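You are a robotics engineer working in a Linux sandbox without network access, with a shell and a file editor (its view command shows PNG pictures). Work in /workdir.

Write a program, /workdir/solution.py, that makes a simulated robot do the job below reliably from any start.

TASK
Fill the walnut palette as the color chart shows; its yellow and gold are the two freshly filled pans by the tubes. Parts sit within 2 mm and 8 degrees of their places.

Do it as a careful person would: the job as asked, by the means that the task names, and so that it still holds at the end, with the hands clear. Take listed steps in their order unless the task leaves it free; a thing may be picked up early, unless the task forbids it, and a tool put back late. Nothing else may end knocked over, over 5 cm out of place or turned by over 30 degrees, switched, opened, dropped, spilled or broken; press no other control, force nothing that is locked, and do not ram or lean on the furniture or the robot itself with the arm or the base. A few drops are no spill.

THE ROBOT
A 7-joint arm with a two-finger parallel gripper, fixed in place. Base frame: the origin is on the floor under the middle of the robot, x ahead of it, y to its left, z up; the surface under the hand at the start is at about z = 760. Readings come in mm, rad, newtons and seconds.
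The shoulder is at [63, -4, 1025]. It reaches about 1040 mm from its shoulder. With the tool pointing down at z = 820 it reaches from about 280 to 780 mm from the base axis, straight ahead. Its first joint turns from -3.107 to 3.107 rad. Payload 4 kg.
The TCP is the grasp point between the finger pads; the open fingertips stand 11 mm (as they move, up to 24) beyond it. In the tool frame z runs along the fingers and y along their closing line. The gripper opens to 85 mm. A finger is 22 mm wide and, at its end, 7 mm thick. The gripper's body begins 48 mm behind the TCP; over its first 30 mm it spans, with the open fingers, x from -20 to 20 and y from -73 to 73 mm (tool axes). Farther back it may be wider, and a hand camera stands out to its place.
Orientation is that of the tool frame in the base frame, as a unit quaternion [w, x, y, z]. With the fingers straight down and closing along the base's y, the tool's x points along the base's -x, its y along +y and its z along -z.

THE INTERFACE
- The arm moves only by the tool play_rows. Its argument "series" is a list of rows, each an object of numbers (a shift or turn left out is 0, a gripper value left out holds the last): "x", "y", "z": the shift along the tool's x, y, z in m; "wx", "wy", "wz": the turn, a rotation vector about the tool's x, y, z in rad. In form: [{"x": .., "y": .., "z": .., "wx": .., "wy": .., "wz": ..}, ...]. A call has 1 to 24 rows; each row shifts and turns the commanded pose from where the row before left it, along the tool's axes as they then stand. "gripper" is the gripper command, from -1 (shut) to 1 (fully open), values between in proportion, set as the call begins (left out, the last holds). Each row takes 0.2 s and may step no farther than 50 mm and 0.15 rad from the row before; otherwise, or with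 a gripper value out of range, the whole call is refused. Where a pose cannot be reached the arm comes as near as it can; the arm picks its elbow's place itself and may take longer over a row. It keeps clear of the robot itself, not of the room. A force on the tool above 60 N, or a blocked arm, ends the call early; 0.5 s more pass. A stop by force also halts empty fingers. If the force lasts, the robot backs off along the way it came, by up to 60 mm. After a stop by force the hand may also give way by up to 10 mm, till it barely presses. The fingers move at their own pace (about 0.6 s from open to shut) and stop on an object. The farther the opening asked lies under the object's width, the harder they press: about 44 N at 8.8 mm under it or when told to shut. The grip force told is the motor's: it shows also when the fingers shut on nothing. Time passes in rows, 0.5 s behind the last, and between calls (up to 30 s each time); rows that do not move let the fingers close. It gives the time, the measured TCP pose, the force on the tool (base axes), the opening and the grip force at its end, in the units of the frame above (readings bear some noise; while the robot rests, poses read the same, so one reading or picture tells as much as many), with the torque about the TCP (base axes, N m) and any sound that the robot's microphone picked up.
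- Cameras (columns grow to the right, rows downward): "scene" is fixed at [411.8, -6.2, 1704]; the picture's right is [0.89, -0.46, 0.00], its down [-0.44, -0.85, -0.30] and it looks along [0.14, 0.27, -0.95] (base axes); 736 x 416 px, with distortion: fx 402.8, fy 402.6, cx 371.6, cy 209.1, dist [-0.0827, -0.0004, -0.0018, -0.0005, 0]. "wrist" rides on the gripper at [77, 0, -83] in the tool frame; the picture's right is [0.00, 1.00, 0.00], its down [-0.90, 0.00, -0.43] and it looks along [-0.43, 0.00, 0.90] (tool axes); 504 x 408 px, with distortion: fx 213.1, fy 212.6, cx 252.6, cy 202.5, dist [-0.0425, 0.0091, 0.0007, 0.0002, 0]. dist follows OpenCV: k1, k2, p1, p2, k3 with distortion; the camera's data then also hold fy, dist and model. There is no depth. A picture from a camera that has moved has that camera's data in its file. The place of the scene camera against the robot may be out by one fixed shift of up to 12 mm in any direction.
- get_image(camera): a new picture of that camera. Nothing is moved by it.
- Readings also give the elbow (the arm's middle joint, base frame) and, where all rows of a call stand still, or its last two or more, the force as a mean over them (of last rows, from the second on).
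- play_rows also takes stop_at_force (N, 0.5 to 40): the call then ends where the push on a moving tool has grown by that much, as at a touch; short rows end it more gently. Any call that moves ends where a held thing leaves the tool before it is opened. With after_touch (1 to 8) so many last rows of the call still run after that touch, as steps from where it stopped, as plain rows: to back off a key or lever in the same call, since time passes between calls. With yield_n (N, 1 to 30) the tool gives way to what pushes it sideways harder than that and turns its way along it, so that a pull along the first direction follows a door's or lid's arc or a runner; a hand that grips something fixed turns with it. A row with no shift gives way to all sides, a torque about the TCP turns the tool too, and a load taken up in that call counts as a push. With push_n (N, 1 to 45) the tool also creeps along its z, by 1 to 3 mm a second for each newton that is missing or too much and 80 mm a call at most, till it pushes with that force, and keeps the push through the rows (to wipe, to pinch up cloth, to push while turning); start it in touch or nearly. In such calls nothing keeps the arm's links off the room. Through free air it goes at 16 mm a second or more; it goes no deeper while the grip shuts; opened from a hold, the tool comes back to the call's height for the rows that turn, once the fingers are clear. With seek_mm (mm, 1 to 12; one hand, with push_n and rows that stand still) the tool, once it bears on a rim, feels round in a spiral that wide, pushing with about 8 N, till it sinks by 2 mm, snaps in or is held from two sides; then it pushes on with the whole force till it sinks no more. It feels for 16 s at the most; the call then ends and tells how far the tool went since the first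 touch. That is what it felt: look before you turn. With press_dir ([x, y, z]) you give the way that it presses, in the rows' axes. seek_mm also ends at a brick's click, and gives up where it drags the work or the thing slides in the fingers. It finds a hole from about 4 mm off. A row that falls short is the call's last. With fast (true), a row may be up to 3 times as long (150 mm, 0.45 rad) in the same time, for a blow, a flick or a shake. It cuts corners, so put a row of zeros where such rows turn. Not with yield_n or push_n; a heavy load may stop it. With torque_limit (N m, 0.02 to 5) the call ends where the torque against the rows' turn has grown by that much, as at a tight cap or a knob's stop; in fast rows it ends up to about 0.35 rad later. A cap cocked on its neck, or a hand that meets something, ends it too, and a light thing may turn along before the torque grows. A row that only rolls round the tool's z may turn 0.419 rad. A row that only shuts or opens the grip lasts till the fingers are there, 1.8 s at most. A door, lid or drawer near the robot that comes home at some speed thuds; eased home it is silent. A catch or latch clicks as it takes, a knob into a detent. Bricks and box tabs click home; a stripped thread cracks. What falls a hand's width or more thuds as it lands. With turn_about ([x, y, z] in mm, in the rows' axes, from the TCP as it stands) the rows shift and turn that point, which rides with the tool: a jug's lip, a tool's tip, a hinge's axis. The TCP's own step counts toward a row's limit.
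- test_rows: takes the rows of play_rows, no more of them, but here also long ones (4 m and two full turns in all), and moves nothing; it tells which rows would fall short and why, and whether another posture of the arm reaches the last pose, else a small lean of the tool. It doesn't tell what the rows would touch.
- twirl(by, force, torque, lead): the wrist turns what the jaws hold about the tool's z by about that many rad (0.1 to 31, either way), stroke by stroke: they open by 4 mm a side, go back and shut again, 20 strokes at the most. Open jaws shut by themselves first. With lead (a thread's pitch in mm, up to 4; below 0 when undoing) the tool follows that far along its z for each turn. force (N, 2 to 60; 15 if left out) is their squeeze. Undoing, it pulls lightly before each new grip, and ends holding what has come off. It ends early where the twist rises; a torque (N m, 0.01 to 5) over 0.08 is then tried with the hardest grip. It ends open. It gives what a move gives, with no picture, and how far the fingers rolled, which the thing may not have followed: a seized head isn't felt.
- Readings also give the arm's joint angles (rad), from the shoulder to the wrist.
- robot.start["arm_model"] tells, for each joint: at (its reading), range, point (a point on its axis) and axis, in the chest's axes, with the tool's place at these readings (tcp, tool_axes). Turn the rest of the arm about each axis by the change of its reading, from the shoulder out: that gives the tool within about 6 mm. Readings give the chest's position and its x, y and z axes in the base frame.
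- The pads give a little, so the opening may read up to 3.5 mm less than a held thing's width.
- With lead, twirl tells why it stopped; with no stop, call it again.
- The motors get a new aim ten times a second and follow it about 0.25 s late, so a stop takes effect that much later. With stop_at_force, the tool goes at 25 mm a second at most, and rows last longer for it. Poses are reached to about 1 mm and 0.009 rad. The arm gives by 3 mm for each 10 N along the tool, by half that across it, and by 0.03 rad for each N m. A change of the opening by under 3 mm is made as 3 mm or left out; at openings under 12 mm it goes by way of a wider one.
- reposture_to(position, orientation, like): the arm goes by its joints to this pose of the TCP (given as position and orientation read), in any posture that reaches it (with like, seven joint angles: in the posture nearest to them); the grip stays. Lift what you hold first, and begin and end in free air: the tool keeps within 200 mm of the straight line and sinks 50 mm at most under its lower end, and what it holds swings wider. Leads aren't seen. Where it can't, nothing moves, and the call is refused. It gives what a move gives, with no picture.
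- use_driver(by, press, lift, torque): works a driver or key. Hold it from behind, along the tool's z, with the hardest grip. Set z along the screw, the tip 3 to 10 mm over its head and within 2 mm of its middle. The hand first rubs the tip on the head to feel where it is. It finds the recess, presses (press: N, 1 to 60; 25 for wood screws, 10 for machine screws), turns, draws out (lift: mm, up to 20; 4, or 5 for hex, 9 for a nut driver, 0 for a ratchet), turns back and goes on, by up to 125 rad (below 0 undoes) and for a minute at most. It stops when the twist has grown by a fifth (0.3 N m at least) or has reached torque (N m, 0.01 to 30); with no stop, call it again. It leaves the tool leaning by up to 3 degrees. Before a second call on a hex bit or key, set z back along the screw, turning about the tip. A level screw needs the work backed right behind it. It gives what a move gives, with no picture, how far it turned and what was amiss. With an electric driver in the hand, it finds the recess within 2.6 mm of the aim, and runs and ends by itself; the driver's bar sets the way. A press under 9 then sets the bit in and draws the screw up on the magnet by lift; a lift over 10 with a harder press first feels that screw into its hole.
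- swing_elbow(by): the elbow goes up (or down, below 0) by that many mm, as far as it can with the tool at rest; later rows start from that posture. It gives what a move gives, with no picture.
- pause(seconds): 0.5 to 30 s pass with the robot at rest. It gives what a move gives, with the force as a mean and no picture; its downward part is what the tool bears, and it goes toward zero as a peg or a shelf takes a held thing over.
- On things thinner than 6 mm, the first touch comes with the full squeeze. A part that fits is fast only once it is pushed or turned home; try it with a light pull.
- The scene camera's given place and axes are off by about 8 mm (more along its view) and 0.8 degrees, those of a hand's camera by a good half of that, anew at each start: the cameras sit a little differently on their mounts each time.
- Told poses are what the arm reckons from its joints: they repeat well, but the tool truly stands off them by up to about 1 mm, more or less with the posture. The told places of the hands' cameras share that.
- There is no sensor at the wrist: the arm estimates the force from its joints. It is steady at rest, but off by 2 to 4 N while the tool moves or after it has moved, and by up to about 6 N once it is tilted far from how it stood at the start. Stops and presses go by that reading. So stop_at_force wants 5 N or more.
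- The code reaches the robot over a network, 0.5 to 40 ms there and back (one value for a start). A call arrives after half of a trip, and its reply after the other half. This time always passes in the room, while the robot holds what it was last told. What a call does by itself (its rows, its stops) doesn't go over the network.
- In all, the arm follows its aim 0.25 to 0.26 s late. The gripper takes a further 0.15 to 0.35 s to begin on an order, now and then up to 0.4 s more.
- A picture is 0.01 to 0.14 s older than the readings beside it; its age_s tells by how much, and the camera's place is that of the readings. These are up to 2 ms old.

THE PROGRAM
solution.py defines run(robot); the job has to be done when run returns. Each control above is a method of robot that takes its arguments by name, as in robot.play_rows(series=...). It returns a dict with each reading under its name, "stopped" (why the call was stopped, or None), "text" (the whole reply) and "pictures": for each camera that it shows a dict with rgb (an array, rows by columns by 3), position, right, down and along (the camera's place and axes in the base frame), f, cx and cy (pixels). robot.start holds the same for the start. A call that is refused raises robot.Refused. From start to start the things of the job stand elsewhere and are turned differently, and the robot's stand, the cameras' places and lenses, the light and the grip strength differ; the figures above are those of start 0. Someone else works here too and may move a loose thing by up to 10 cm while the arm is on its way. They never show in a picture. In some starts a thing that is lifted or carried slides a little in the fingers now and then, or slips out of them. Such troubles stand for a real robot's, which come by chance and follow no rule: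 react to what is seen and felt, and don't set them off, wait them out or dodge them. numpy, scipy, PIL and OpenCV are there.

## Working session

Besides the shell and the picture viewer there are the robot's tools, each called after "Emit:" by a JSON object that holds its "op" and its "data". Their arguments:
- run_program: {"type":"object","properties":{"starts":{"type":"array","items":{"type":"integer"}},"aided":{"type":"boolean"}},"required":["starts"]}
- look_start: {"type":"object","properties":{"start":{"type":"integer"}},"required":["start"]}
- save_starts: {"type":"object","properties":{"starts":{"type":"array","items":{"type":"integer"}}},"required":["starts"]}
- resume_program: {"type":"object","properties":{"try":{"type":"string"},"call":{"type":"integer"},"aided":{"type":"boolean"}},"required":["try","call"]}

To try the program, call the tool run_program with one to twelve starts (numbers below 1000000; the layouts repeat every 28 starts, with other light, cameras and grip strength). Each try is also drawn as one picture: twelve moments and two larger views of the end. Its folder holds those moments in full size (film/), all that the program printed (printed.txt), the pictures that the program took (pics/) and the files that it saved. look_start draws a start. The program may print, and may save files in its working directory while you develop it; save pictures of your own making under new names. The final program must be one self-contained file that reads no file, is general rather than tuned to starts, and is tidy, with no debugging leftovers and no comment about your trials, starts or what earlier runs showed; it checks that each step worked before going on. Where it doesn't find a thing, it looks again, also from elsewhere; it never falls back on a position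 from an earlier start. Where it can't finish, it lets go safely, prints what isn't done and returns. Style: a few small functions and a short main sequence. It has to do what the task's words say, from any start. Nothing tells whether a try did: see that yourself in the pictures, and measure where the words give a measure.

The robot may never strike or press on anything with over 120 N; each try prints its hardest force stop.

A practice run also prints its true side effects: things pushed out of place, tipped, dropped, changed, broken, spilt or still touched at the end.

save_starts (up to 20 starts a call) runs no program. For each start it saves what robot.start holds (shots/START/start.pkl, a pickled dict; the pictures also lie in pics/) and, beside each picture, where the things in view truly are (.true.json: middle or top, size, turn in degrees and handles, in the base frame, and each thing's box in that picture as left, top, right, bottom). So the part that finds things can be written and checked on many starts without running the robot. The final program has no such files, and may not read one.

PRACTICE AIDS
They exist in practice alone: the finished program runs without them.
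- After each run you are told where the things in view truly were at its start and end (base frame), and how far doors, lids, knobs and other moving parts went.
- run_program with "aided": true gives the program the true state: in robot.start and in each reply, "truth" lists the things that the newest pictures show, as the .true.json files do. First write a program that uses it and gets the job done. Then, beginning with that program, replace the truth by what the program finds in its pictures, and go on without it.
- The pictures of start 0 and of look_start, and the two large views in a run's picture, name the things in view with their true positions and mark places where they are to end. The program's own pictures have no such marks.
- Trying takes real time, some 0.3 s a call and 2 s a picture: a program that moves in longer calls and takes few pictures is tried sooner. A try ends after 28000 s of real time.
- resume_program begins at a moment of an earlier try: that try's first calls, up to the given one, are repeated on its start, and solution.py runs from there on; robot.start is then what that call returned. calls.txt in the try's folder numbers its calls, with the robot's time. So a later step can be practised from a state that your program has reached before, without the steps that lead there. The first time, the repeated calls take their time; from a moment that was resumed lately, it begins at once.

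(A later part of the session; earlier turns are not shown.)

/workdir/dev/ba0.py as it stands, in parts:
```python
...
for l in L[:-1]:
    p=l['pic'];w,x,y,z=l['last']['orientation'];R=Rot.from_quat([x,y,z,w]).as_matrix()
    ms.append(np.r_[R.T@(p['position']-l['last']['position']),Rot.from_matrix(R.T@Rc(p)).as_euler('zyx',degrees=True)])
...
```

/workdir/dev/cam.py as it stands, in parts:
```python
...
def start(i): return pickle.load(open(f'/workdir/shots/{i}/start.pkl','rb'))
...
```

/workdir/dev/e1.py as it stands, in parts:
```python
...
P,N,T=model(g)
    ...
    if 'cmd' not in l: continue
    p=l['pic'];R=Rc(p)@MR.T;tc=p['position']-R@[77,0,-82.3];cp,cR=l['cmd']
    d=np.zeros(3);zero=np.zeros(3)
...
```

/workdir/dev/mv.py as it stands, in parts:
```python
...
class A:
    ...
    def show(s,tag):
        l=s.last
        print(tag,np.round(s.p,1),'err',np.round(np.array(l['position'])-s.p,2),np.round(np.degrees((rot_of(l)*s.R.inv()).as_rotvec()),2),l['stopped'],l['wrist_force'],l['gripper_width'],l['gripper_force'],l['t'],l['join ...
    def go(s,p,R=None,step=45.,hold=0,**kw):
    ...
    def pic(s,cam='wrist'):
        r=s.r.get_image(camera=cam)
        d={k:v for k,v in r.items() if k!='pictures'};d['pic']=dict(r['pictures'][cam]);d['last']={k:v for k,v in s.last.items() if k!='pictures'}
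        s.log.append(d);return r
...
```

Emit:
{"op": "resume_program", "data": {"try": "006_start0", "call": 44}}

```text
start 0: the program ran to its end; ended at 108 s after 75 calls; force stops 0; side effects: cake crimson is still touched; picture: runs/007_start0/film.png
truly, at the start (base frame, mm): arylide yellow deep half pan middle [545.0, 505.0, 765.0], turned 105.0 degrees; quinacridone gold half pan middle [515.0, 466.0, 765.0], turned 61.0 degrees; scarlet half pan middle [700.0, 229.0, 769.0], turned -119.0 degrees; rose half pan middle [335.0, 410.0, 771.0], turned 125.0 degrees; violet half pan middle [742.0, 139.0, 771.0], turned 20.0 degrees; cobalt half pan middle [583.0, 141.0, 771.0], turned 5.0 degrees; olive half pan middle [360.0, 530.0, 771.0], turned 64.0 degrees; slate half pan middle [348.0, 323.0, 771.0], turned 146.0 degrees; lemon whole pan middle [689.0, 84.0, 771.0], turned -77.0 degrees; orange whole pan middle [398.0, 476.0, 771.0], turned 42.0 degrees; crimson whole pan middle [611.0, 173.0, 771.0], turned 48.0 degrees; prussian whole pan middle [307.0, 474.0, 771.0], turned 38.0 degrees; turquoise whole pan middle [596.0, 94.0, 771.0], turned 37.0 degrees; emerald whole pan middle [303.0, 352.0, 771.0], turned -37.0 degrees; chestnut whole pan middle [430.0, 444.0, 771.0], turned 36.0 degrees; black whole pan middle [643.0, 141.0, 771.0], turned 54.0 degrees
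truly, at the end (base frame, mm): arylide yellow deep half pan middle [545.0, 505.0, 765.0], turned 105.0 degrees; quinacridone gold half pan middle [515.0, 466.0, 765.0], turned 61.0 degrees; scarlet half pan middle [701.0, 230.0, 769.0], turned -122.0 degrees; rose half pan middle [335.0, 411.0, 771.0], turned 125.0 degrees; violet half pan middle [743.0, 139.0, 771.0], turned 20.0 degrees; cobalt half pan middle [584.0, 141.0, 771.0], turned 4.0 degrees; slate half pan middle [349.0, 324.0, 771.0], turned 146.0 degrees; lemon whole pan middle [689.0, 84.0, 771.0], turned -77.0 degrees; orange whole pan middle [398.0, 477.0, 771.0], turned 42.0 degrees; crimson whole pan middle [475.0, 352.0, 792.0], turned 46.0 degrees; prussian whole pan middle [307.0, 474.0, 771.0], turned 38.0 degrees; turquoise whole pan middle [596.0, 95.0, 771.0], turned 37.0 degrees; emerald whole pan middle [303.0, 353.0, 771.0], turned -37.0 degrees; chestnut whole pan middle [430.0, 445.0, 771.0], turned 36.0 degrees; black whole pan middle [643.0, 141.0, 771.0], turned 54.0 degrees; buff half pan middle [385.0, 399.0, 771.0], turned 51.0 degrees
l got [0.6, -0.2, 0.8] 30.1 39.8 65.1 [1.124, 0.918, 0.808, 1.477, -0.723, 1.061, -0.934]
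go [479.8 348.1 814. ] err [ 0.19 -0.22  0.1 ] [0.15 0.06 0.23] None [0.1, 1.7, 1.0] 30.1 39.8 65.9 [1.126, 0.911, 0.812, 1.475, -0.716, 1.068, -0.937]
go [479.8 345.6 812. ] err [-0.01 -0.38 -0.5 ] [0.15 0.06 0.23] None [-0.9, 1.4, 2.2] 30.1 40.2 66.6 [1.122, 0.911, 0.808, 1.484, -0.719, 1.059, -0.929]
['chest axes: [[1.0, -0.0001, 0.0], [0.0001, 1.0, 0.0], [0.0, 0.0, 1.0]]', 'stopped in row 2: it sank and bears again, or is held from two sides; the commanded pose is now the measured one']
seek [479.8 345.6 812. ] err [-2.51  4.02 -6.3 ] [0.58 0.5  0.84] stopped in row 2: it sank and bears again, or is held from two sides; the commanded pose is now the measured one [-0.7, 0.9, 0.8] 30.1 39.8 79.1 [1.11, 0.913, 0.777, 1.482, -0.712, 1.047, -0.93]
go [477.3 349.6 814.7] err [-0.3  0.9  0.2] [0.58 0.5  0.84] None [-0.8, 1.0, -0.8] 30.1 40.0 79.9 [1.114, 0.901, 0.784, 1.473, -0.702, 1.065, -0.939]
go [479.8 348.1 812. ] err [-0.91  0.78  0.  ] [0.58 0.5  0.84] None [-0.7, -0.4, -0.6] 30.1 40.1 80.6 [1.107, 0.906, 0.78, 1.471, -0.703, 1.061, -0.934]
['chest axes: [[1.0, 0.0, 0.0], [0.0, 1.0, 0.0], [0.0, 0.0, 1.0]]', 'stopped in row 2: it sank and bears again, or is held from two sides; the commanded pose is now the measured one']
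seek [479.8 348.1 812. ] err [-2.91  2.98 -5.9 ] [0.16 0.68 0.44] stopped in row 2: it sank and bears again, or is held from two sides; the commanded pose is now the measured one [1.2, -1.5, 1.4] 30.1 40.2 91.7 [1.105, 0.915, 0.764, 1.47, -0.693, 1.051, -0.956]
go [476.9 351.1 815.1] err [-0.3  0.  -0.7] [0.1  0.83 0.48] None [-0.5, -0.7, -0.7] 30.1 39.6 92.4 [1.108, 0.902, 0.77, 1.463, -0.682, 1.068, -0.963]
go [476.4 346.8 812. ] err [-0.22 -0.05 -0.2 ] [0.16 0.68 0.44] None [-0.2, 0.0, 0.2] 30.1 40.2 93.2 [1.103, 0.899, 0.766, 1.478, -0.684, 1.054, -0.953]
['chest axes: [[1.0, 0.0, 0.0], [0.0, 1.0, 0.0], [0.0, 0.0, 1.0]]', 'stopped in row 2: it sank and bears again, or is held from two sides; the commanded pose is now the measured one']
seek [476.4 346.8 812. ] err [-1.22  3.95 -5.9 ] [1.05 0.43 0.48] stopped in row 2: it sank and bears again, or is held from two sides; the commanded pose is now the measured one [0.0, -0.4, 0.1] 30.1 40.0 107.4 [1.094, 0.895, 0.735, 1.492, -0.684, 1.018, -0.953]
go [475.2 350.8 815.1] err [ 0.   0.9 -0.1] [1.   0.33 0.59] None [0.5, 0.3, 0.0] 30.1 39.9 108.2 [1.098, 0.881, 0.742, 1.485, -0.674, 1.035, -0.962]
```

```bash
cd /workdir/dev; sed -e 's/006_start0/007_start0/' e1.py | sed '/^ims=/,$d' | sed '/^    print/d' > e2.py; cat >> e2.py <<'EOF'
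    M=Rot.from_euler('z',45,degrees=True).as_matrix();t0=np.array([519.6,308.3,0])+M.T@[-57,-2.2,0]
    print('cmd',np.round(M@(cp-t0),1),'seen',np.round(M@(tc+d-t0),2),'drift',np.round(M@d,2),np.round(np.degrees(Rot.from_matrix(R@cR.T).as_rotvec()),2),l['last']['wrist_force'],bool(l['last']['stopped']))
EOF
python3 e2.py
```

```text
[ 7.66862563e+01  6.30595007e-02 -8.22530446e+01  9.00619492e+01
 -2.55040446e+01  4.54449937e-02] [0.4790692  0.50407479 0.12480489 0.04936834 0.06200099 0.05897693]
cmd [ -1.1   0.4 812. ] seen [ -1.34  -0.82 812.05] drift [ 0.06  0.02 -0.32] [0.15 0.13 0.11] [-0.6, 0.5, 0.4] False
cmd [ -1.1   0.4 804. ] seen [ -0.72  -0.44 808.38] drift [ 0.14  0.19 -0.16] [0.07 0.08 0.05] [0.0, 0.2, -0.8] True
cmd [ -0.6   0.4 812. ] seen [ -1.12  -0.21 811.79] drift [ 0.53  0.33 -0.51] [0.15 0.17 0.12] [-0.2, 1.5, 0.4] False
cmd [ -0.6   0.4 804. ] seen [ -0.4    0.03 805.34] drift [ 0.27  0.27 -0.29] [0.14 0.11 0.11] [0.4, 1.4, 3.1] False
cmd [ -0.1   0.4 812. ] seen [  0.16   0.65 810.14] drift [ 0.27  0.74 -0.17] [0.16 0.17 0.11] [-0.7, 0.2, -0.8] False
cmd [ -0.1   0.4 804. ] seen [ -0.1    0.63 805.46] drift [ 0.33  0.78 -0.32] [0.14 0.16 0.1 ] [0.2, -0.5, -0.7] True
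cmd [  1.5   0.4 812. ] seen [  0.86   0.63 811.96] drift [ 0.21  0.68 -0.19] [0.14 0.13 0.11] [-0.5, 0.3, -0.3] False
cmd [  1.5   0.4 804. ] seen [  0.76   0.11 805.44] drift [ 0.32  0.55 -0.31] [0.12 0.16 0.09] [-1.6, 0.4, -0.4] True
cmd [  2.    0.4 812. ] seen [  1.53   0.15 811.21] drift [ 0.05  0.51 -0.18] [0.15 0.16 0.11] [-1.1, 0.8, -1.2] False
cmd [  2.    0.4 804. ] seen [  1.25   0.48 809.04] drift [-0.01  0.63 -0.14] [0.14 0.16 0.11] [-2.4, 2.1, 0.3] True
cmd [  2.5   0.4 812. ] seen [  2.44   0.47 811.85] drift [ 0.27  0.52 -0.25] [0.16 0.15 0.1 ] [0.0, 0.4, 0.0] False
cmd [  2.5   0.4 804. ] seen [  2.37   0.67 809.68] drift [ 0.03  0.47 -0.2 ] [0.12 0.17 0.09] [0.4, 0.8, 0.2] True
cmd [  0.7  -1.4 812. ] seen [  0.39  -1.58 811.16] drift [-0.02  0.62 -0.07] [0.11 0.12 0.11] [0.2, 1.0, -1.9] False
cmd [  0.7  -1.4 804. ] seen [  0.35  -0.57 805.4 ] drift [ 0.2   0.55 -0.07] [0.13 0.15 0.08] [1.1, 1.9, -0.2] True
cmd [  0.7  -0.9 812. ] seen [  0.51  -0.5  812.36] drift [-0.11  1.52  0.07] [0.15 0.16 0.09] [-0.1, 1.3, -1.8] False
cmd [  0.7  -0.9 804. ] seen [  0.6   -0.17 805.61] drift [-0.1   1.47 -0.01] [0.09 0.13 0.08] [-0.2, 0.9, 2.1] False
cmd [  0.7  -0.4 812. ] seen [  0.2    0.33 810.47] drift [-0.24  1.47  0.02] [0.13 0.14 0.1 ] [-0.3, 0.8, 0.1] False
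cmd [  0.7  -0.4 804. ] seen [  0.17  -0.31 805.82] drift [0.07 1.41 0.2 ] [0.15 0.18 0.1 ] [-0.6, 0.6, 0.4] True
cmd [  0.7   1.2 812. ] seen [  0.53   2.46 811.5 ] drift [-0.05  1.62  0.04] [0.13 0.15 0.1 ] [0.7, 0.8, -0.4] False
cmd [  0.7   1.2 804. ] seen [  0.62   2.13 809.76] drift [-0.05  1.64 -0.29] [0.12 0.14 0.1 ] [0.3, 0.6, 0.6] True
cmd [  0.7   1.7 812. ] seen [  0.73   2.1  811.73] drift [ 0.15  1.67 -0.04] [0.13 0.15 0.09] [0.1, -0.2, -0.1] False
cmd [  0.7   1.7 804. ] seen [  0.56   2.47 809.87] drift [-0.12  1.6  -0.31] [0.16 0.16 0.1 ] [0.4, 0.4, 1.1] True
cmd [  0.7   2.2 812. ] seen [  0.43   3.22 811.92] drift [-0.07  1.49  0.04] [0.13 0.17 0.11] [1.6, -0.2, -0.1] False
cmd [  0.7   2.2 804. ] seen [  0.27   3.46 809.88] drift [-0.14  1.63  0.09] [0.14 0.16 0.11] [0.6, -0.2, 0.8] True
cmd [  2.5   0.4 812. ] seen [  2.2   1.3 811.3] drift [ 0.03  1.31 -0.3 ] [0.16 0.16 0.07] [-0.9, 1.4, 2.2] False
cmd [  2.5   0.4 812. ] seen [ -2.21  -0.28 805.53] drift [ 0.64 -1.06 -0.28] [0.53 0.63 0.71] [-0.7, 0.9, 0.8] True
cmd [  0.7   2.2 812. ] seen [ -0.95   0.68 811.57] drift [ 0.04 -0.98 -0.49] [0.53 0.68 0.71] [-0.7, -0.4, -0.6] False
cmd [  0.7   2.2 812. ] seen [ -3.29   0.23 805.73] drift [ 0.76 -1.55 -0.01] [0.1  0.77 0.34] [1.2, -1.5, 1.4] True
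cmd [ -0.8  -1.1 812. ] seen [ -1.58  -3.19 811.26] drift [ 0.21 -1.49 -0.45] [0.12 0.83 0.32] [-0.2, 0.0, 0.2] False
cmd [ -0.8  -1.1 812. ] seen [ -4.39  -0.88 806.04] drift [ 0.88 -1.51  0.16] [0.98 0.47 0.45] [0.0, -0.4, 0.1] True
```

View /workdir/runs/006_start0/film.png

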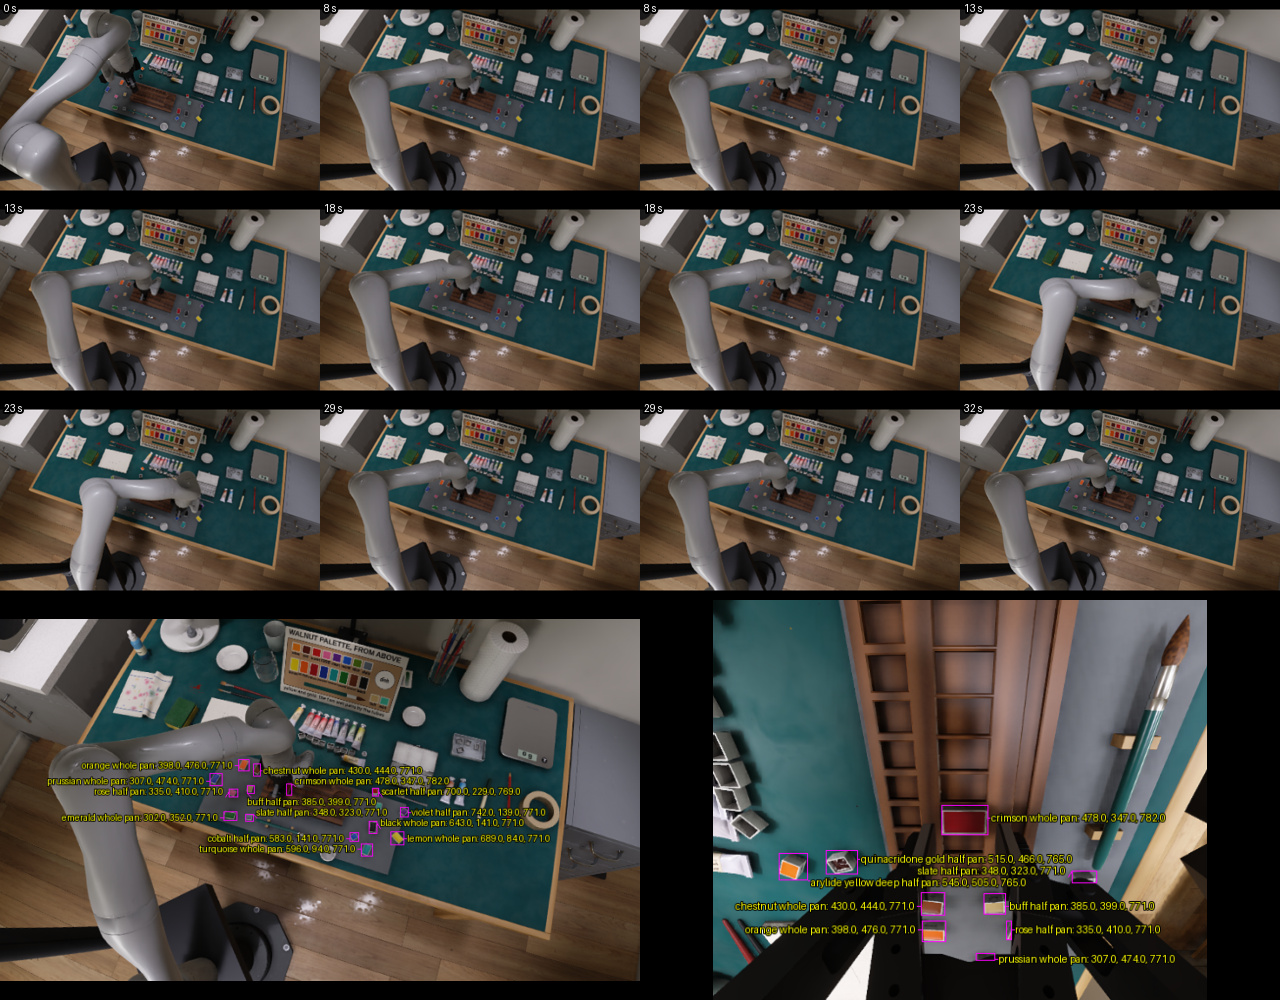

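```bash
cd /workdir/dev; cat > p1_base.py <<'EOF'
"""Fill the walnut watercolor palette as its color chart shows.

Lengths are in mm, poses are 4 x 4 matrices. A hand pose has the tool's axes
and its origin between the tips of the nearly shut fingers.
"""
from collections import namedtuple

import cv2
import numpy as np
from scipy.ndimage import gaussian_filter1d
from scipy.optimize import least_squares, linear_sum_assignment
from scipy.spatial.transform import Rotation

UP = np.array([0.0, 0.0, 1.0])

# The robot.
TIP = 23.7                        # fingertips beyond the TCP
WRIST = 333.0                     # wrist centre behind the fingertips
SHOULDER = np.array([60.0, 0.0, 1025.0])
WRIST_RANGE = (262.0, 726.0)      # usable distances from shoulder to wrist centre
FULL_OPENING = 85.0
FINGER_WIDTH, FINGER_THICKNESS = 22.0, 7.0

# The desk and the palette. The palette's frame lies in the middle of its top,
# x to the chart's right and y to the chart's top.
NOMINAL_DESK = 760.0
MAT_THICKNESS = 6.0
PALETTE_SIZE = (245.2, 111.0, 16.0)
POCKET_DEPTH, POCKET_PLAY, PITCH = 5.0, 1.2, 22.0
HALF, WHOLE = (16.0, 19.0), (19.0, 30.0)
PAN_HEIGHT, RIM = 10.0, 1.2
WELL_CENTRE, WELL_RADIUS = (93.5, 18.0), 19.7
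GROOVE_CENTRE, GROOVE_SIZE = (-16.0, -40.8), (172.4, 10.6)

# The chart, row by row from the left.
Pocket = namedtuple("Pocket", "centre size")
POCKETS = {
    name: Pocket((x + PITCH * k, y), size)
    for names, x, y, size in (
        ("yellow gold scarlet rose violet cobalt olive slate", -101.0, 38.0, HALF),
        ("lemon orange crimson prussian turquoise emerald chestnut black", -101.0, -2.2, WHOLE),
        ("buff mint", 83.8, -29.8, HALF))
    for k, name in enumerate(names.split())}


class Trouble(Exception):
    """A step did not work out."""


# ---------------------------------------------------------------- geometry

def pose(position=(0, 0, 0), turn=(0, 0, 0)):
    result = np.eye(4)
    result[:3, :3] = Rotation.from_rotvec(turn).as_matrix()
    result[:3, 3] = position
    return result


def shifted(frame, by):
    return pose(by) @ frame


def apply(frame, points):
    return np.asarray(points, float) @ frame[:3, :3].T + frame[:3, 3]


def inverse(frame):
    return np.linalg.inv(frame)


def turn_of(frame):
    return Rotation.from_matrix(frame[:3, :3]).as_rotvec()


def heading(frame):
    return np.arctan2(frame[1, 0], frame[0, 0])


def wrap(angle, period=2 * np.pi):
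    return (angle + period / 2) % period - period / 2


def unit(vectors):
    return vectors / np.maximum(np.linalg.norm(vectors, axis=-1, keepdims=True), 1e-9)


def turn_between(a, b):
    return unit(np.cross(a, b)) * np.arccos(np.clip(a @ b, -1, 1))


def azimuth(position):
    return np.arctan2(position[1] - SHOULDER[1], position[0] - SHOULDER[0])


def hand_pose(position, yaw, lean=(0, 0, 0)):
    """Fingers down but for the lean, with the camera's side toward yaw."""
    return pose(position, lean) @ pose(turn=yaw * UP) @ pose(turn=(np.pi, 0, 0))


def yaw_and_lean(hand):
    """The yaw is counted so that the last joint stays inside its range."""
    lean = turn_between(-UP, hand[:3, 2])
    outward = azimuth(hand[:3, 3])
    return outward + wrap(heading(pose(turn=-lean) @ hand) - outward), lean


def twist(hand):
    """How far the last joint stands from the middle of its range."""
    return abs(yaw_and_lean(hand)[0] - azimuth(hand[:3, 3]))


def within_reach(hand):
    """The hand pose, leant about the fingertips just enough to be reached."""
    for _ in range(20):
        wrist = apply(hand, (0, 0, -WRIST)) - SHOULDER
        span = np.linalg.norm(wrist)
        excess = span - np.clip(span, *WRIST_RANGE)
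        if abs(excess) < 0.1:
            break
        tips = hand[:3, 3]
        hand = pose(tips, unit(np.cross(wrist, UP)) * excess / WRIST) @ shifted(hand, -tips)
    return hand


def path(start, goal, step):
    """Reachable hand poses along the straight line, one for each row."""
    (yaw0, lean0), (yaw1, lean1) = yaw_and_lean(start), yaw_and_lean(goal)
    shift = goal[:3, 3] - start[:3, 3]
    turn = abs(yaw1 - yaw0) + np.linalg.norm(lean1 - lean0)
    count = int(max(np.linalg.norm(shift) / step, turn / 0.12)) + 1
    return [within_reach(hand_pose(start[:3, 3] + k * shift, yaw0 + k * (yaw1 - yaw0),
                                   lean0 + k * (lean1 - lean0)))
            for k in np.arange(1, count + 1) / count]


# ---------------------------------------------------------------- camera

NOMINAL_MOUNT = (pose((77.0, 0.0, -82.3 - TIP), (0, np.radians(-25.5), 0))
                 @ pose(turn=np.pi / 2 * UP))


class View:
    """A picture of the wrist camera, with the hand's pose at that moment."""

    def __init__(self, picture, mount, opening):
        self.rgb = picture["rgb"].astype(np.float32)
        self.focal = np.array([picture["f"], picture["fy"]])
        self.centre = np.array([picture["cx"], picture["cy"]])
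        self.dist = np.array(picture["dist"], float)
        axes = np.transpose([picture["right"], picture["down"], picture["along"]])
        told = pose(picture["position"], Rotation.from_matrix(axes).as_rotvec())
        self.hand = told @ inverse(NOMINAL_MOUNT)
        self.camera = self.hand @ mount
        self.opening = opening

    def pixels(self, points, camera=None):
        local = apply(inverse(self.camera if camera is None else camera), points)
        flat = np.clip(local[..., :2] / np.maximum(local[..., 2:], 1.0), -2, 2)
        x, y = flat[..., 0], flat[..., 1]
        k1, k2, p1, p2, k3 = self.dist
        r2 = x * x + y * y
        gain = 1 + r2 * (k1 + r2 * (k2 + r2 * k3))
        bent = np.stack([x * gain + 2 * p1 * x * y + p2 * (r2 + 2 * x * x),
                         y * gain + 2 * p2 * x * y + p1 * (r2 + 2 * y * y)], -1)
        return bent * self.focal + self.centre

    def on_plane(self, pixels, z):
        flat = ((np.asarray(pixels, float) - self.centre) / self.focal).reshape(-1, 1, 2)
        flat = cv2.undistortPoints(flat, np.eye(3), self.dist).reshape(-1, 2)
        rays = np.c_[flat, np.ones(len(flat))] @ self.camera[:3, :3].T
        eye = self.camera[:3, 3]
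        return eye + rays * (z - eye[2]) / np.minimum(rays[:, 2:], -1e-3)

    def shows(self, pixels):
        """Which pixels lie in the picture and clear of the gripper."""
        height, width = self.rgb.shape[:2]
        inside = np.all((pixels > 1) & (pixels < (width - 2, height - 2)), axis=-1)
        x, y = np.moveaxis((pixels - self.centre) / self.focal, -1, 0)
        between = (abs(x) < self.opening / 250 - 0.04) & (y < 0.55)
        return inside & ((y < 0.04 + self.opening / 1100) | between)

    def sample(self, pixels, image=None):
        grid = pixels.reshape(len(pixels), -1, 2).astype(np.float32)
        image = self.rgb if image is None else image
        values = cv2.remap(image, grid, None, cv2.INTER_CUBIC, borderMode=cv2.BORDER_REPLICATE)
        return values.reshape(pixels.shape[:-1] + image.shape[2:])

    def top_view(self, frame, xs, ys):
        """The colors on a grid in the frame's plane, and which of them are seen."""
        x, y = np.meshgrid(xs, ys)
        pixels = self.pixels(apply(frame, np.stack([x, y, 0 * x], -1)))
        return self.sample(pixels), self.shows(pixels)


# ---------------------------------------------------------------- arm

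class Arm:
    """Moves the hand and takes its pictures."""

    def __init__(self, robot):
        self.robot = robot
        self.mount = NOMINAL_MOUNT
        self.offsets = []             # the hand by the camera's data, less the hand as read
        self.reading = robot.start
        self.aim = self.read_pose()

    def read_pose(self):
        w, x, y, z = self.reading["orientation"]
        turn = Rotation.from_quat([x, y, z, w]).as_rotvec()
        return pose(self.reading["position"], turn) @ pose(TIP * UP)

    @property
    def offset(self):
        return np.mean(self.offsets[-4:], axis=0) if self.offsets else np.zeros(3)

    @property
    def hand(self):
        return shifted(self.read_pose(), self.offset)

    @property
    def opening(self):
        return self.reading["gripper_width"]

    def look(self):
        picture = self.robot.get_image(camera="wrist")["pictures"]["wrist"]
        view = View(picture, self.mount, self.opening)
        self.offsets.append(view.hand[:3, 3] - self.read_pose()[:3, 3])
        return view

    def rows_to(self, goal, step):
        rows = []
        for hand in path(self.aim, shifted(goal, -self.offset), step):
            change = pose(TIP * UP) @ inverse(self.aim) @ hand @ pose(-TIP * UP)
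            parts = int(max(np.linalg.norm(change[:3, 3]) / 49,
                            np.linalg.norm(turn_of(change)) / 0.149)) + 1
            row = np.r_[change[:3, 3] / 1000, turn_of(change)] / parts
            rows += [dict(zip(("x", "y", "z", "wx", "wy", "wz"), map(float, row)))] * parts
            self.aim = (self.aim @ np.linalg.matrix_power(
                pose(-TIP * UP) @ pose(row[:3] * 1000, row[3:]) @ pose(TIP * UP), parts))
        return rows

    def play(self, rows, **options):
        """Plays the rows; tells whether they ran to their end."""
        for first in range(0, len(rows), 24):
            self.reading = self.robot.play_rows(series=rows[first:first + 24], **options)
            if self.reading["stopped"]:
                break
        astray = np.linalg.norm(self.read_pose()[:3, 3] - self.aim[:3, 3]) > 4
        if self.reading["stopped"] or astray:
            self.aim = self.read_pose()
            return False
        return True

    def move(self, *goals, opening=None, step=40):
        rows = [row for goal in goals for row in self.rows_to(goal, step)]
        options = {} if opening is None else {"gripper": 2 * opening / FULL_OPENING - 1}
        if not self.play(rows + [{"x": 0.0}], **options):
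            raise Trouble(f"a move fell short ({self.reading['stopped']})")

    def feel(self, goal, force=5, step=2.0):
        """Moves slowly till it touches; tells whether the way was free."""
        return self.play(self.rows_to(goal, step), stop_at_force=force)

    def set_opening(self, opening):
        self.play([{"x": 0.0}] * 2, gripper=2 * opening / FULL_OPENING - 1)

    def at_height(self, z):
        hand = shifted(self.aim, self.offset)
        return shifted(hand, (z - hand[2, 3]) * UP)

    def take_posture(self):
        """Brings the elbow up and the last joint to the middle of its range."""
        outward = azimuth(self.aim[:3, 3])
        tips = SHOULDER + 400 * np.array([np.cos(outward), np.sin(outward), 0])
        goal = hand_pose(tips, outward)
        x, y, z, w = Rotation.from_rotvec(turn_of(goal)).as_quat()
        try:
            self.reading = self.robot.reposture_to(
                position=list(tips + TIP * UP), orientation=[w, x, y, z],
                like=[outward, 0.3, 0.0, 1.5, 0.0, 1.35, 0.0])
        except self.robot.Refused:
            self.reading = self.robot.swing_elbow(by=300)
        self.aim = self.read_pose()


def camera_over(position, yaw):
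    """The upright hand pose that puts the camera at this position."""
    return hand_pose(position, yaw) @ pose(-NOMINAL_MOUNT[:3, 3])


EOF
cat > p2_palette.py <<'EOF'
# ---------------------------------------------------------------- fitting outlines

Outline = namedtuple("Outline", "points normals")
PROFILE_STEP = 0.15


def rectangle(centre, size, spacing):
    """Points along the sides of a rectangle, with their outward normals."""
    points, normals = [], []
    for axis in (0, 1):
        count = max(2, int(size[1 - axis] / spacing))
        along = np.linspace(-0.5, 0.5, count + 2)[1:-1] * size[1 - axis]
        for side in (-1, 1):
            normal = side * np.eye(3)[axis]
            middle = np.r_[centre, 0] + normal * size[axis] / 2
            points += [middle + t * np.eye(3)[1 - axis] for t in along]
            normals += [normal] * count
    return Outline(np.array(points), np.array(normals))


def circle(centre, radius, count):
    angles = np.arange(count) * 2 * np.pi / count
    normals = np.c_[np.cos(angles), np.sin(angles), np.zeros(count)]
    return Outline(np.r_[centre, 0] + radius * normals, normals)


def joined(outlines):
    return Outline(*map(np.concatenate, zip(*outlines)))


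def subset(outline, keep):
    return Outline(outline.points[keep], outline.normals[keep])


def find_edges(view, camera, frame, outline, image, order, reach):
    """Looks across the outline for a rise (order 1) or a ridge (order 2) of the image.

    Returns the outline's points that are seen, the pixels found for them, the
    directions across the outline in the picture, and the strengths.
    """
    across = np.arange(-reach - 2, reach + 2, PROFILE_STEP)
    tangents = np.cross(UP, outline.normals)
    grid = (outline.points[:, None, None] + outline.normals[:, None, None] * across[:, None, None]
            + tangents[:, None, None] * np.linspace(-1.6, 1.6, 5)[:, None])
    pixels = view.pixels(apply(frame, grid), camera)
    profiles = view.sample(pixels, image).mean(axis=2)
    response = gaussian_filter1d(profiles, 0.45 / PROFILE_STEP, order=order, mode="nearest")
    response *= (1 if order == 1 else -1) / PROFILE_STEP ** order
    response[:, abs(across) > reach] = -np.inf
    best = response.argmax(axis=1)
    seen = view.shows(pixels).all(axis=(1, 2))
    rows = np.arange(len(best))
    along = unit(pixels[rows, best, -1] - pixels[rows, best, 0])
    found = (outline.points, pixels[rows, best, 2], along[:, ::-1] * (1, -1), response[rows, best])
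    return [values[seen] for values in found]


def fit_outlines(scene, spread, reaches):
    """Finds the small changes that bring outlines onto the edges in pictures.

    scene(change) lists (view, camera, frame) and targets(view, camera, frame).
    """
    raise NotImplementedError
EOF
echo
```

```text
(no output)
```

```bash
cd /workdir/dev; cat > p2_palette.py <<'EOF'
# ---------------------------------------------------------------- fitting outlines

Outline = namedtuple("Outline", "points normals")
Edges = namedtuple("Edges", "points pixels across strength")
Fit = namedtuple("Fit", "change misses strength")
PROFILE_STEP = 0.15


def rectangle(centre, size, spacing):
    """Points along the sides of a rectangle, with their outward normals."""
    points, normals = [], []
    for axis in (0, 1):
        count = max(2, int(size[1 - axis] / spacing))
        along = np.linspace(-0.5, 0.5, count + 2)[1:-1] * size[1 - axis]
        for side in (-1, 1):
            normal = side * np.eye(3)[axis]
            middle = np.r_[centre, 0] + normal * size[axis] / 2
            points += [middle + t * np.eye(3)[1 - axis] for t in along]
            normals += [normal] * count
    return Outline(np.array(points), np.array(normals))


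def circle(centre, radius, count):
    angles = np.arange(count) * 2 * np.pi / count
    normals = np.c_[np.cos(angles), np.sin(angles), np.zeros(count)]
    return Outline(np.r_[centre, 0] + radius * normals, normals)


def joined(parts):
    return type(parts[0])(*map(np.concatenate, zip(*parts)))


def subset(part, keep):
    return type(part)(*(values[keep] for values in part))


def find_edges(view, camera, frame, outline, image, reach, ridge=False):
    """Looks across the outline for the steepest outward rise, or the brightest ridge."""
    across = np.arange(-reach - 2, reach + 2, PROFILE_STEP)
    tangents = np.cross(UP, outline.normals)
    grid = (outline.points[:, None, None] + outline.normals[:, None, None] * across[:, None, None]
            + tangents[:, None, None] * np.linspace(-1.6, 1.6, 5)[:, None])
    pixels = view.pixels(apply(frame, grid), camera)
    profiles = view.sample(pixels, image).mean(axis=2)
    response = gaussian_filter1d(profiles, 0.45 / PROFILE_STEP, order=1 + ridge, mode="nearest")
    response *= -PROFILE_STEP ** -2 if ridge else 1 / PROFILE_STEP
    best = np.where(abs(across) <= reach, response, -np.inf).argmax(axis=1)
    rows = np.arange(len(best))
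    along = unit(pixels[rows, best, -1] - pixels[rows, best, 0])
    edges = Edges(outline.points, pixels[rows, best, 2], along[:, ::-1] * (1, -1),
                  response[rows, best])
    return subset(edges, view.shows(pixels).all(axis=(1, 2)))


def fit_outline(views, place, match, spread, reaches):
    """Finds the change, of about the given spread, that lays an outline on its edges.

    place(change, view) gives the poses of the camera and of the thing, and
    match(view, camera, frame, reach) the edges near the thing's outline.
    """
    def misses(change):
        parts = []
        for view, edges in zip(views, found):
            camera, frame = place(change, view)
            gaps = view.pixels(apply(frame, edges.points), camera) - edges.pixels
            parts.append((gaps * edges.across).sum(axis=1))
        return np.concatenate(parts)

    change = np.zeros(len(spread))
    for reach in reaches:
        found = [match(view, *place(change, view), reach) for view in views]
        change = least_squares(lambda c: np.r_[misses(c) / max(0.35, reach / 3), c / spread],
                               change, loss="soft_l1", x_scale=spread, max_nfev=12).x
    return Fit(change, misses(change), joined(found).strength)


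def agreement(fit):
    """The share of the edges that lie on the fitted outline."""
    return np.mean(abs(fit.misses) < 0.8) if len(fit.misses) else 0.0


def slid(frame, change):
    return frame @ pose((change[0], change[1], 0), change[2] * UP)


# ---------------------------------------------------------------- the palette

BORDER = rectangle((0, 0), PALETTE_SIZE[:2], 7)
RECESSES = {name: rectangle(pocket.centre, np.add(pocket.size, POCKET_PLAY), 8)
            for name, pocket in POCKETS.items()}
RECESSES["dish"] = circle(WELL_CENTRE, WELL_RADIUS, 16)
RECESSES["brush"] = rectangle(GROOVE_CENTRE, GROOVE_SIZE, 10)


def palette_matcher(filled):
    """Matches the palette's border and, when near enough, its empty recesses."""
    empty = [outline for name, outline in RECESSES.items() if name not in filled]

    def match(view, camera, frame, reach):
        eye = apply(inverse(frame), camera[:3, 3])
        facing = ((eye - BORDER.points) * BORDER.normals).sum(axis=1) > -2
        foot = BORDER.points - np.outer(facing, PALETTE_SIZE[2] * UP)
        red, blue = view.rgb[..., 0], view.rgb[..., 2]
        parts = [find_edges(view, camera, frame, Outline(foot, BORDER.normals), blue - red, reach)]
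        if reach < 3:
            parts[0] = subset(parts[0], parts[0].points[:, 2] == 0)
            parts += [find_edges(view, camera, frame, joined(empty), red.copy(), reach)] * bool(empty)
        return joined(parts)
    return match


def fit_palette(view, guess, filled, spread, reaches):
    fit = fit_outline([view], lambda change, _: (view.camera, slid(guess, change)),
                      palette_matcher(filled), np.array([spread, spread, spread / 100]), reaches)
    return slid(guess, fit.change), fit


def spot_palette(view, z):
    """The likeliest place of a walnut board of the palette's size, either way round."""
    cell = 3.0
    grid = np.arange(-480, 481, cell)
    middle = pose(np.r_[view.hand[:2, 3], z])
    rgb, seen = view.top_view(middle, grid, grid)
    red, green, blue = np.moveaxis(rgb, -1, 0)
    wood = np.clip(((red - blue) / (red + green + blue + 20) - 0.08) / 0.1, 0, 1) * (red > green)
    x, y = np.meshgrid(*[np.arange(-55, 56) * cell] * 2)
    best = (-np.inf, None)
    for yaw in np.radians(np.arange(0, 180, 3)):
        outside = np.maximum(abs(x * np.cos(yaw) + y * np.sin(yaw)) - PALETTE_SIZE[0] / 2,
                             abs(y * np.cos(yaw) - x * np.sin(yaw)) - PALETTE_SIZE[1] / 2)
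        board, ring = outside < 0, (outside > 3) & (outside < 20)
        score = (cv2.filter2D(np.float32(wood * seen), -1, board / board.sum())
                 - 2 * cv2.filter2D(np.float32(np.maximum(wood, ~seen)), -1, ring / ring.sum()))
        row, column = np.unravel_index(score.argmax(), score.shape)
        if score.max() > best[0]:
            best = (score.max(), middle @ pose((grid[column], grid[row], 0), yaw * UP))
    return best


def row_yaw(palette):
    """The yaw along the palette's rows that twists the wrist least."""
    outward = azimuth(palette[:3, 3])
    return outward + wrap(heading(palette) - outward, np.pi)


def find_palette(arm, z, filled=(), near=None):
    """Looks down from high up, first near a given place, then across the desk."""
    spots = [] if near is None else [near[:2] + 50 * unit(near[:2] - SHOULDER[:2])]
    spots += [SHOULDER[:2] + radius * np.array([np.cos(angle), np.sin(angle)])
              for radius in (540, 680) for angle in np.radians((12, 42, -20, 70, -50))]
    for spot in spots:
        arm.move(camera_over(np.r_[spot, z + 330], azimuth(spot)))
        score, guess = spot_palette(arm.look(), z)
        if score < 0.2:
            continue
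        arm.move(camera_over(apply(guess, (0, 0, 210)), row_yaw(guess)) @ pose((25, 0, 0)))
        view = arm.look()
        fits = [fit_palette(view, slid(guess, (0, 0, turn)), filled, 10, (12, 5, 2, 1.5))
                for turn in (0, np.pi)]
        palette, fit = max(fits, key=lambda pair: agreement(pair[1]))
        debug("palette", score, [(agreement(f), len(f.misses)) for _, f in fits])
        if agreement(fit) > 0.6:
            return palette
    raise Trouble("the walnut palette is not to be seen")


def fit_mount(views, mount, palette):
    """Fits the camera's place on the hand and the palette's place to several views."""
    def place(change, view):
        return view.hand @ mount @ pose(change[3:6], change[6:]), slid(palette, change)

    spread = np.array([8, 8, 0.03] + [6] * 3 + [0.015] * 3)
    fit = fit_outline(views, place, palette_matcher(()), spread, (14, 6, 2, 1.2, 1))
    debug("mount", np.round(fit.change, 4), agreement(fit), np.median(abs(fit.misses)))
    if agreement(fit) < 0.6:
        raise Trouble("the views of the palette disagree")
    return mount @ pose(fit.change[3:6], fit.change[6:]), slid(palette, fit.change)


def calibrate(arm, palette):
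    """Views the palette from opposite sides and feels its height; returns its pose."""
    along = row_yaw(palette)
    across = along - np.sign(along - azimuth(palette[:3, 3])) * np.pi / 2
    views = []
    for yaw, ahead in ((along, 90), (along, -30), (across, 20),
                       (2 * across - along, 90), (2 * across - along, -30)):
        arm.move(camera_over(apply(palette, (0, 0, 140)), yaw) @ pose((ahead, 0, 0)))
        views.append(arm.look())
    arm.mount, palette = fit_mount(views, arm.mount, palette)
    bare = hand_pose(apply(palette, (0, -27, 0)), 2 * across - along)
    arm.move(shifted(bare, 30 * UP), opening=4)
    arm.move(shifted(bare, 15 * UP))
    if arm.feel(shifted(bare, -15 * UP)):
        raise Trouble("the palette's top is not to be felt")
    rise = (arm.hand[2, 3] - palette[2, 3]) * UP
    arm.move(shifted(bare, rise + 30 * UP))
    debug("rise", rise)
    arm.mount, palette = fit_mount(views, pose(-rise) @ arm.mount, shifted(palette, rise))
    return palette


EOF
cat > dbg.py <<'EOF'
# ---- development only
import pickle, time
LOG=[]
def debug(*a): print(*a)
class Tap:
    def __init__(s,r): s._r=r; s.start=r.start; s.Refused=r.Refused; s.last=r.start; s.n=0
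    def __getattr__(s,k):
        f=getattr(s._r,k)
        def g(**kw):
            out=f(**kw); s.n+=1
            if k=='get_image':
                LOG.append(dict(n=s.n,pic=dict(out['pictures'][kw['camera']]),truth=out.get('truth'),opening=s.last['gripper_width'],joints=s.last['joint angles'],tag=TAG[0]))
            elif 'position' in out:
                s.last=out
                if out['stopped'] and 'as was asked' not in out['stopped']: print('  !!',s.n,k,out['stopped'])
            return out
        return g
TAG=['']
def dump(**kw): pickle.dump(dict(log=LOG,**kw),open('log.pkl','wb'))
EOF
cat > t_survey.py <<'EOF'
def run(robot):
    t0=time.time()
    robot=Tap(robot);arm=Arm(robot);palette=None
    try:
        arm.take_posture();print(arm.reading['joint angles'],arm.reading['t'],arm.reading['stopped'])
        TAG[0]='find'
        palette=find_palette(arm,782.)
        TAG[0]='cal'
        palette=calibrate(arm,palette)
        print('palette',palette[:3,3],np.degrees(heading(palette)),'offset',arm.offset,np.std(arm.offsets,axis=0))
        TAG[0]='survey'
        back=heading(palette)+np.pi/2
        for u,v in ((-200,-10),(0,-10),(200,-10),(60,150),(-130,150)):
            arm.move(camera_over(apply(palette,(u,v,215)),back),opening=85);arm.look()
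        TAG[0]='close'
        tr={t['name']:t for l in LOG for t in (l['truth'] or [])}
        print(sorted(tr))
        k=0
        for n,t in tr.items():
            if 'pan' in n and not (t['tilt']>0 or 'gold' in n or (hash(n)+int(palette[0,3]))%9==0):continue
            c=np.array(t['centre']);TAG[0]=n
            out=azimuth(c);yaw=out+wrap(np.radians(t['yaw']+(0 if 'brush' in n else 90))-out,np.pi)
            if 'brush' in n: yaw=row_yaw(palette)+np.pi/2*np.sign(azimuth(c)-row_yaw(palette))
            arm.move(arm.at_height(max(arm.hand[2,3],806)),camera_over(np.r_[c[:2],912],yaw),opening=55);arm.look()
            arm.move(hand_pose(np.r_[c[:2],806],yaw));arm.look()
        print(arm.reading['joint angles'],time.time()-t0)
    except Trouble as e: print('TROUBLE',e)
    dump(mount=arm.mount,palette=palette)
EOF
cat p1_base.py p2_palette.py dbg.py t_survey.py > ../solution.py
```

```text
(no output)
```

Emit:
{"op": "run_program", "data": {"starts": [1,4], "aided": true}}

```text
start 1: the program ran to its end; ended at 67 s after 49 calls; force stops 0; side effects: none; picture: runs/008_start1/film.png
truly, at the start (base frame, mm): arylide yellow deep half pan middle [474.0, 543.0, 765.0], turned -175.0 degrees; quinacridone gold half pan middle [581.0, 423.0, 765.0], turned -46.0 degrees; scarlet half pan middle [621.0, 253.0, 771.0], turned 46.0 degrees; rose half pan middle [317.0, 466.0, 771.0], turned 42.0 degrees; violet half pan middle [726.0, 174.0, 768.0], turned 76.0 degrees; cobalt half pan middle [467.0, 142.0, 768.0], turned -177.0 degrees; olive half pan middle [321.0, 564.0, 771.0], turned -123.0 degrees; slate half pan middle [311.0, 407.0, 771.0], turned 155.0 degrees; lemon whole pan middle [663.0, 146.0, 771.0], turned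 -38.0 degrees; orange whole pan middle [363.0, 511.0, 771.0], turned 42.0 degrees; crimson whole pan middle [576.0, 208.0, 771.0], turned 48.0 degrees; prussian whole pan middle [277.0, 504.0, 771.0], turned 27.0 degrees; turquoise whole pan middle [561.0, 130.0, 771.0], turned 37.0 degrees; emerald whole pan middle [235.0, 390.0, 771.0], turned 41.0 degrees; chestnut whole pan middle [428.0, 502.0, 769.0], turned -117.0 degrees; black whole pan middle [607.0, 176.0, 771.0], turned 54.0 degrees
truly, at the end (base frame, mm): arylide yellow deep half pan middle [474.0, 543.0, 765.0], turned -175.0 degrees; quinacridone gold half pan middle [581.0, 423.0, 765.0], turned -46.0 degrees; scarlet half pan middle [621.0, 253.0, 771.0], turned 46.0 degrees; violet half pan middle [727.0, 175.0, 768.0], turned 77.0 degrees; cobalt half pan middle [467.0, 142.0, 768.0], turned -177.0 degrees; olive half pan middle [321.0, 564.0, 771.0], turned -123.0 degrees; slate half pan middle [311.0, 407.0, 771.0], turned 155.0 degrees; lemon whole pan middle [663.0, 146.0, 771.0], turned -38.0 degrees; orange whole pan middle [363.0, 511.0, 771.0], turned 42.0 degrees; crimson whole pan middle [576.0, 208.0, 771.0], turned 48.0 degrees; prussian whole pan middle [277.0, 504.0, 771.0], turned 27.0 degrees; turquoise whole pan middle [561.0, 130.0, 771.0], turned 37.0 degrees; emerald whole pan middle [235.0, 390.0, 771.0], turned 41.0 degrees; chestnut whole pan middle [428.0, 502.0, 769.0], turned -117.0 degrees; black whole pan middle [607.0, 176.0, 771.0], turned 54.0 degrees; buff half pan middle [349.0, 434.0, 771.0], turned 51.0 degrees
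[-0.061, 0.229, -0.066, 1.588, 0.019, 1.323, -0.01] 7.7 None
palette 0.9486706 [(np.float64(0.3736654804270463), 281), (np.float64(0.575), 280)]
palette 0.91564304 [(np.float64(0.3829787234042553), 282), (np.float64(0.6142857142857143), 280)]
mount [ 1.4535e+00  1.2317e+00  8.2000e-03 -9.1840e-01 -1.4997e+00 -3.3858e+00
 -2.8000e-03  4.0000e-04 -6.4000e-03] 0.8792111750205424 0.31587324305085385
rise [-0.         -0.         -0.29591371]
mount [-0.0002 -0.0017 -0.     -0.0064  0.0047 -0.0008  0.      0.      0.    ] 0.8775677896466721 0.32039682123505403
palette [484.46805055 342.21418129 781.70408629] -45.02428112751547 offset [ 0.18047527 -0.56560653 -0.09653018] [0.12716748 0.15408979 0.16659104]
['arylide yellow deep half pan', 'black whole pan', 'chestnut whole pan', 'cobalt half pan', 'crimson whole pan', 'emerald whole pan', 'lemon whole pan', 'olive half pan', 'orange whole pan', 'prussian whole pan', 'quinacridone gold half pan', 'rose half pan', 'scarlet half pan', 'slate half pan', 'turquoise whole pan', 'violet half pan']
[0.946, 0.937, 0.017, 1.08, -0.014, 1.126, -1.4] 100.19488477706909

start 4: the program ran to its end; ended at 66 s after 49 calls; force stops 0; side effects: none; picture: runs/008_start4/film.png
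truly, at the start (base frame, mm): arylide yellow deep half pan middle [571.0, 478.0, 765.0], turned 53.0 degrees; quinacridone gold half pan middle [659.0, 406.0, 765.0], turned -8.0 degrees; scarlet half pan middle [727.0, 218.0, 771.0], turned 46.0 degrees; rose half pan middle [389.0, 433.0, 771.0], turned 14.0 degrees; violet half pan middle [803.0, 196.0, 769.0], turned 48.0 degrees; cobalt half pan middle [629.0, 140.0, 771.0], turned 75.0 degrees; olive half pan middle [437.0, 508.0, 771.0], turned 54.0 degrees; slate half pan middle [389.0, 307.0, 771.0], turned 5.0 degrees; lemon whole pan middle [753.0, 81.0, 771.0], turned -147.0 degrees; orange whole pan middle [515.0, 489.0, 769.0], turned 166.0 degrees; crimson whole pan middle [682.0, 173.0, 771.0], turned 48.0 degrees; prussian whole pan middle [370.0, 486.0, 771.0], turned -51.0 degrees; turquoise whole pan middle [636.0, 71.0, 771.0], turned 22.0 degrees; emerald whole pan middle [397.0, 381.0, 771.0], turned -37.0 degrees; chestnut whole pan middle [490.0, 438.0, 771.0], turned 52.0 degrees; black whole pan middle [713.0, 141.0, 771.0], turned 54.0 degrees
truly, at the end (base frame, mm): arylide yellow deep half pan middle [571.0, 478.0, 765.0], turned 53.0 degrees; quinacridone gold half pan middle [659.0, 406.0, 765.0], turned -8.0 degrees; scarlet half pan middle [727.0, 218.0, 771.0], turned 46.0 degrees; rose half pan middle [389.0, 433.0, 771.0], turned 14.0 degrees; violet half pan middle [803.0, 196.0, 769.0], turned 48.0 degrees; cobalt half pan middle [629.0, 140.0, 771.0], turned 75.0 degrees; olive half pan middle [437.0, 508.0, 771.0], turned 54.0 degrees; slate half pan middle [389.0, 307.0, 771.0], turned 5.0 degrees; lemon whole pan middle [753.0, 81.0, 771.0], turned -147.0 degrees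; orange whole pan middle [515.0, 489.0, 769.0], turned 166.0 degrees; crimson whole pan middle [682.0, 173.0, 771.0], turned 48.0 degrees; prussian whole pan middle [370.0, 486.0, 771.0], turned -51.0 degrees; turquoise whole pan middle [636.0, 71.0, 771.0], turned 22.0 degrees; emerald whole pan middle [397.0, 381.0, 771.0], turned -37.0 degrees; chestnut whole pan middle [490.0, 438.0, 771.0], turned 52.0 degrees; black whole pan middle [713.0, 141.0, 771.0], turned 54.0 degrees
[0.738, 0.23, -0.01, 1.585, 0.003, 1.328, 0.0] 7.5 None
palette 0.48728505 [(np.float64(0.4524714828897338), 263), (np.float64(0.7074074074074074), 270)]
mount [ 1.0244 -0.4604 -0.008   0.2477  1.6064 -2.1552  0.009  -0.0029  0.0092] 0.9016528925619834 0.31001279528765735
rise [0.        0.        0.6467137]
mount [-0.     -0.0004 -0.     -0.0018  0.0036  0.0015  0.      0.     -0.    ] 0.9024793388429752 0.3131050771309661
palette [590.80130193 307.88800166 782.6467137 ] -45.00402181486683 offset [-0.51705145 -0.73688105 -0.15352322] [0.10920296 0.08640986 0.23034846]
['arylide yellow deep half pan', 'black whole pan', 'chestnut whole pan', 'cobalt half pan', 'crimson whole pan', 'emerald whole pan', 'lemon whole pan', 'olive half pan', 'orange whole pan', 'prussian whole pan', 'quinacridone gold half pan', 'rose half pan', 'scarlet half pan', 'slate half pan', 'turquoise whole pan', 'violet half pan']
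[0.693, 0.724, -0.253, 1.585, 0.225, 0.857, -0.11] 102.00712180137634
```

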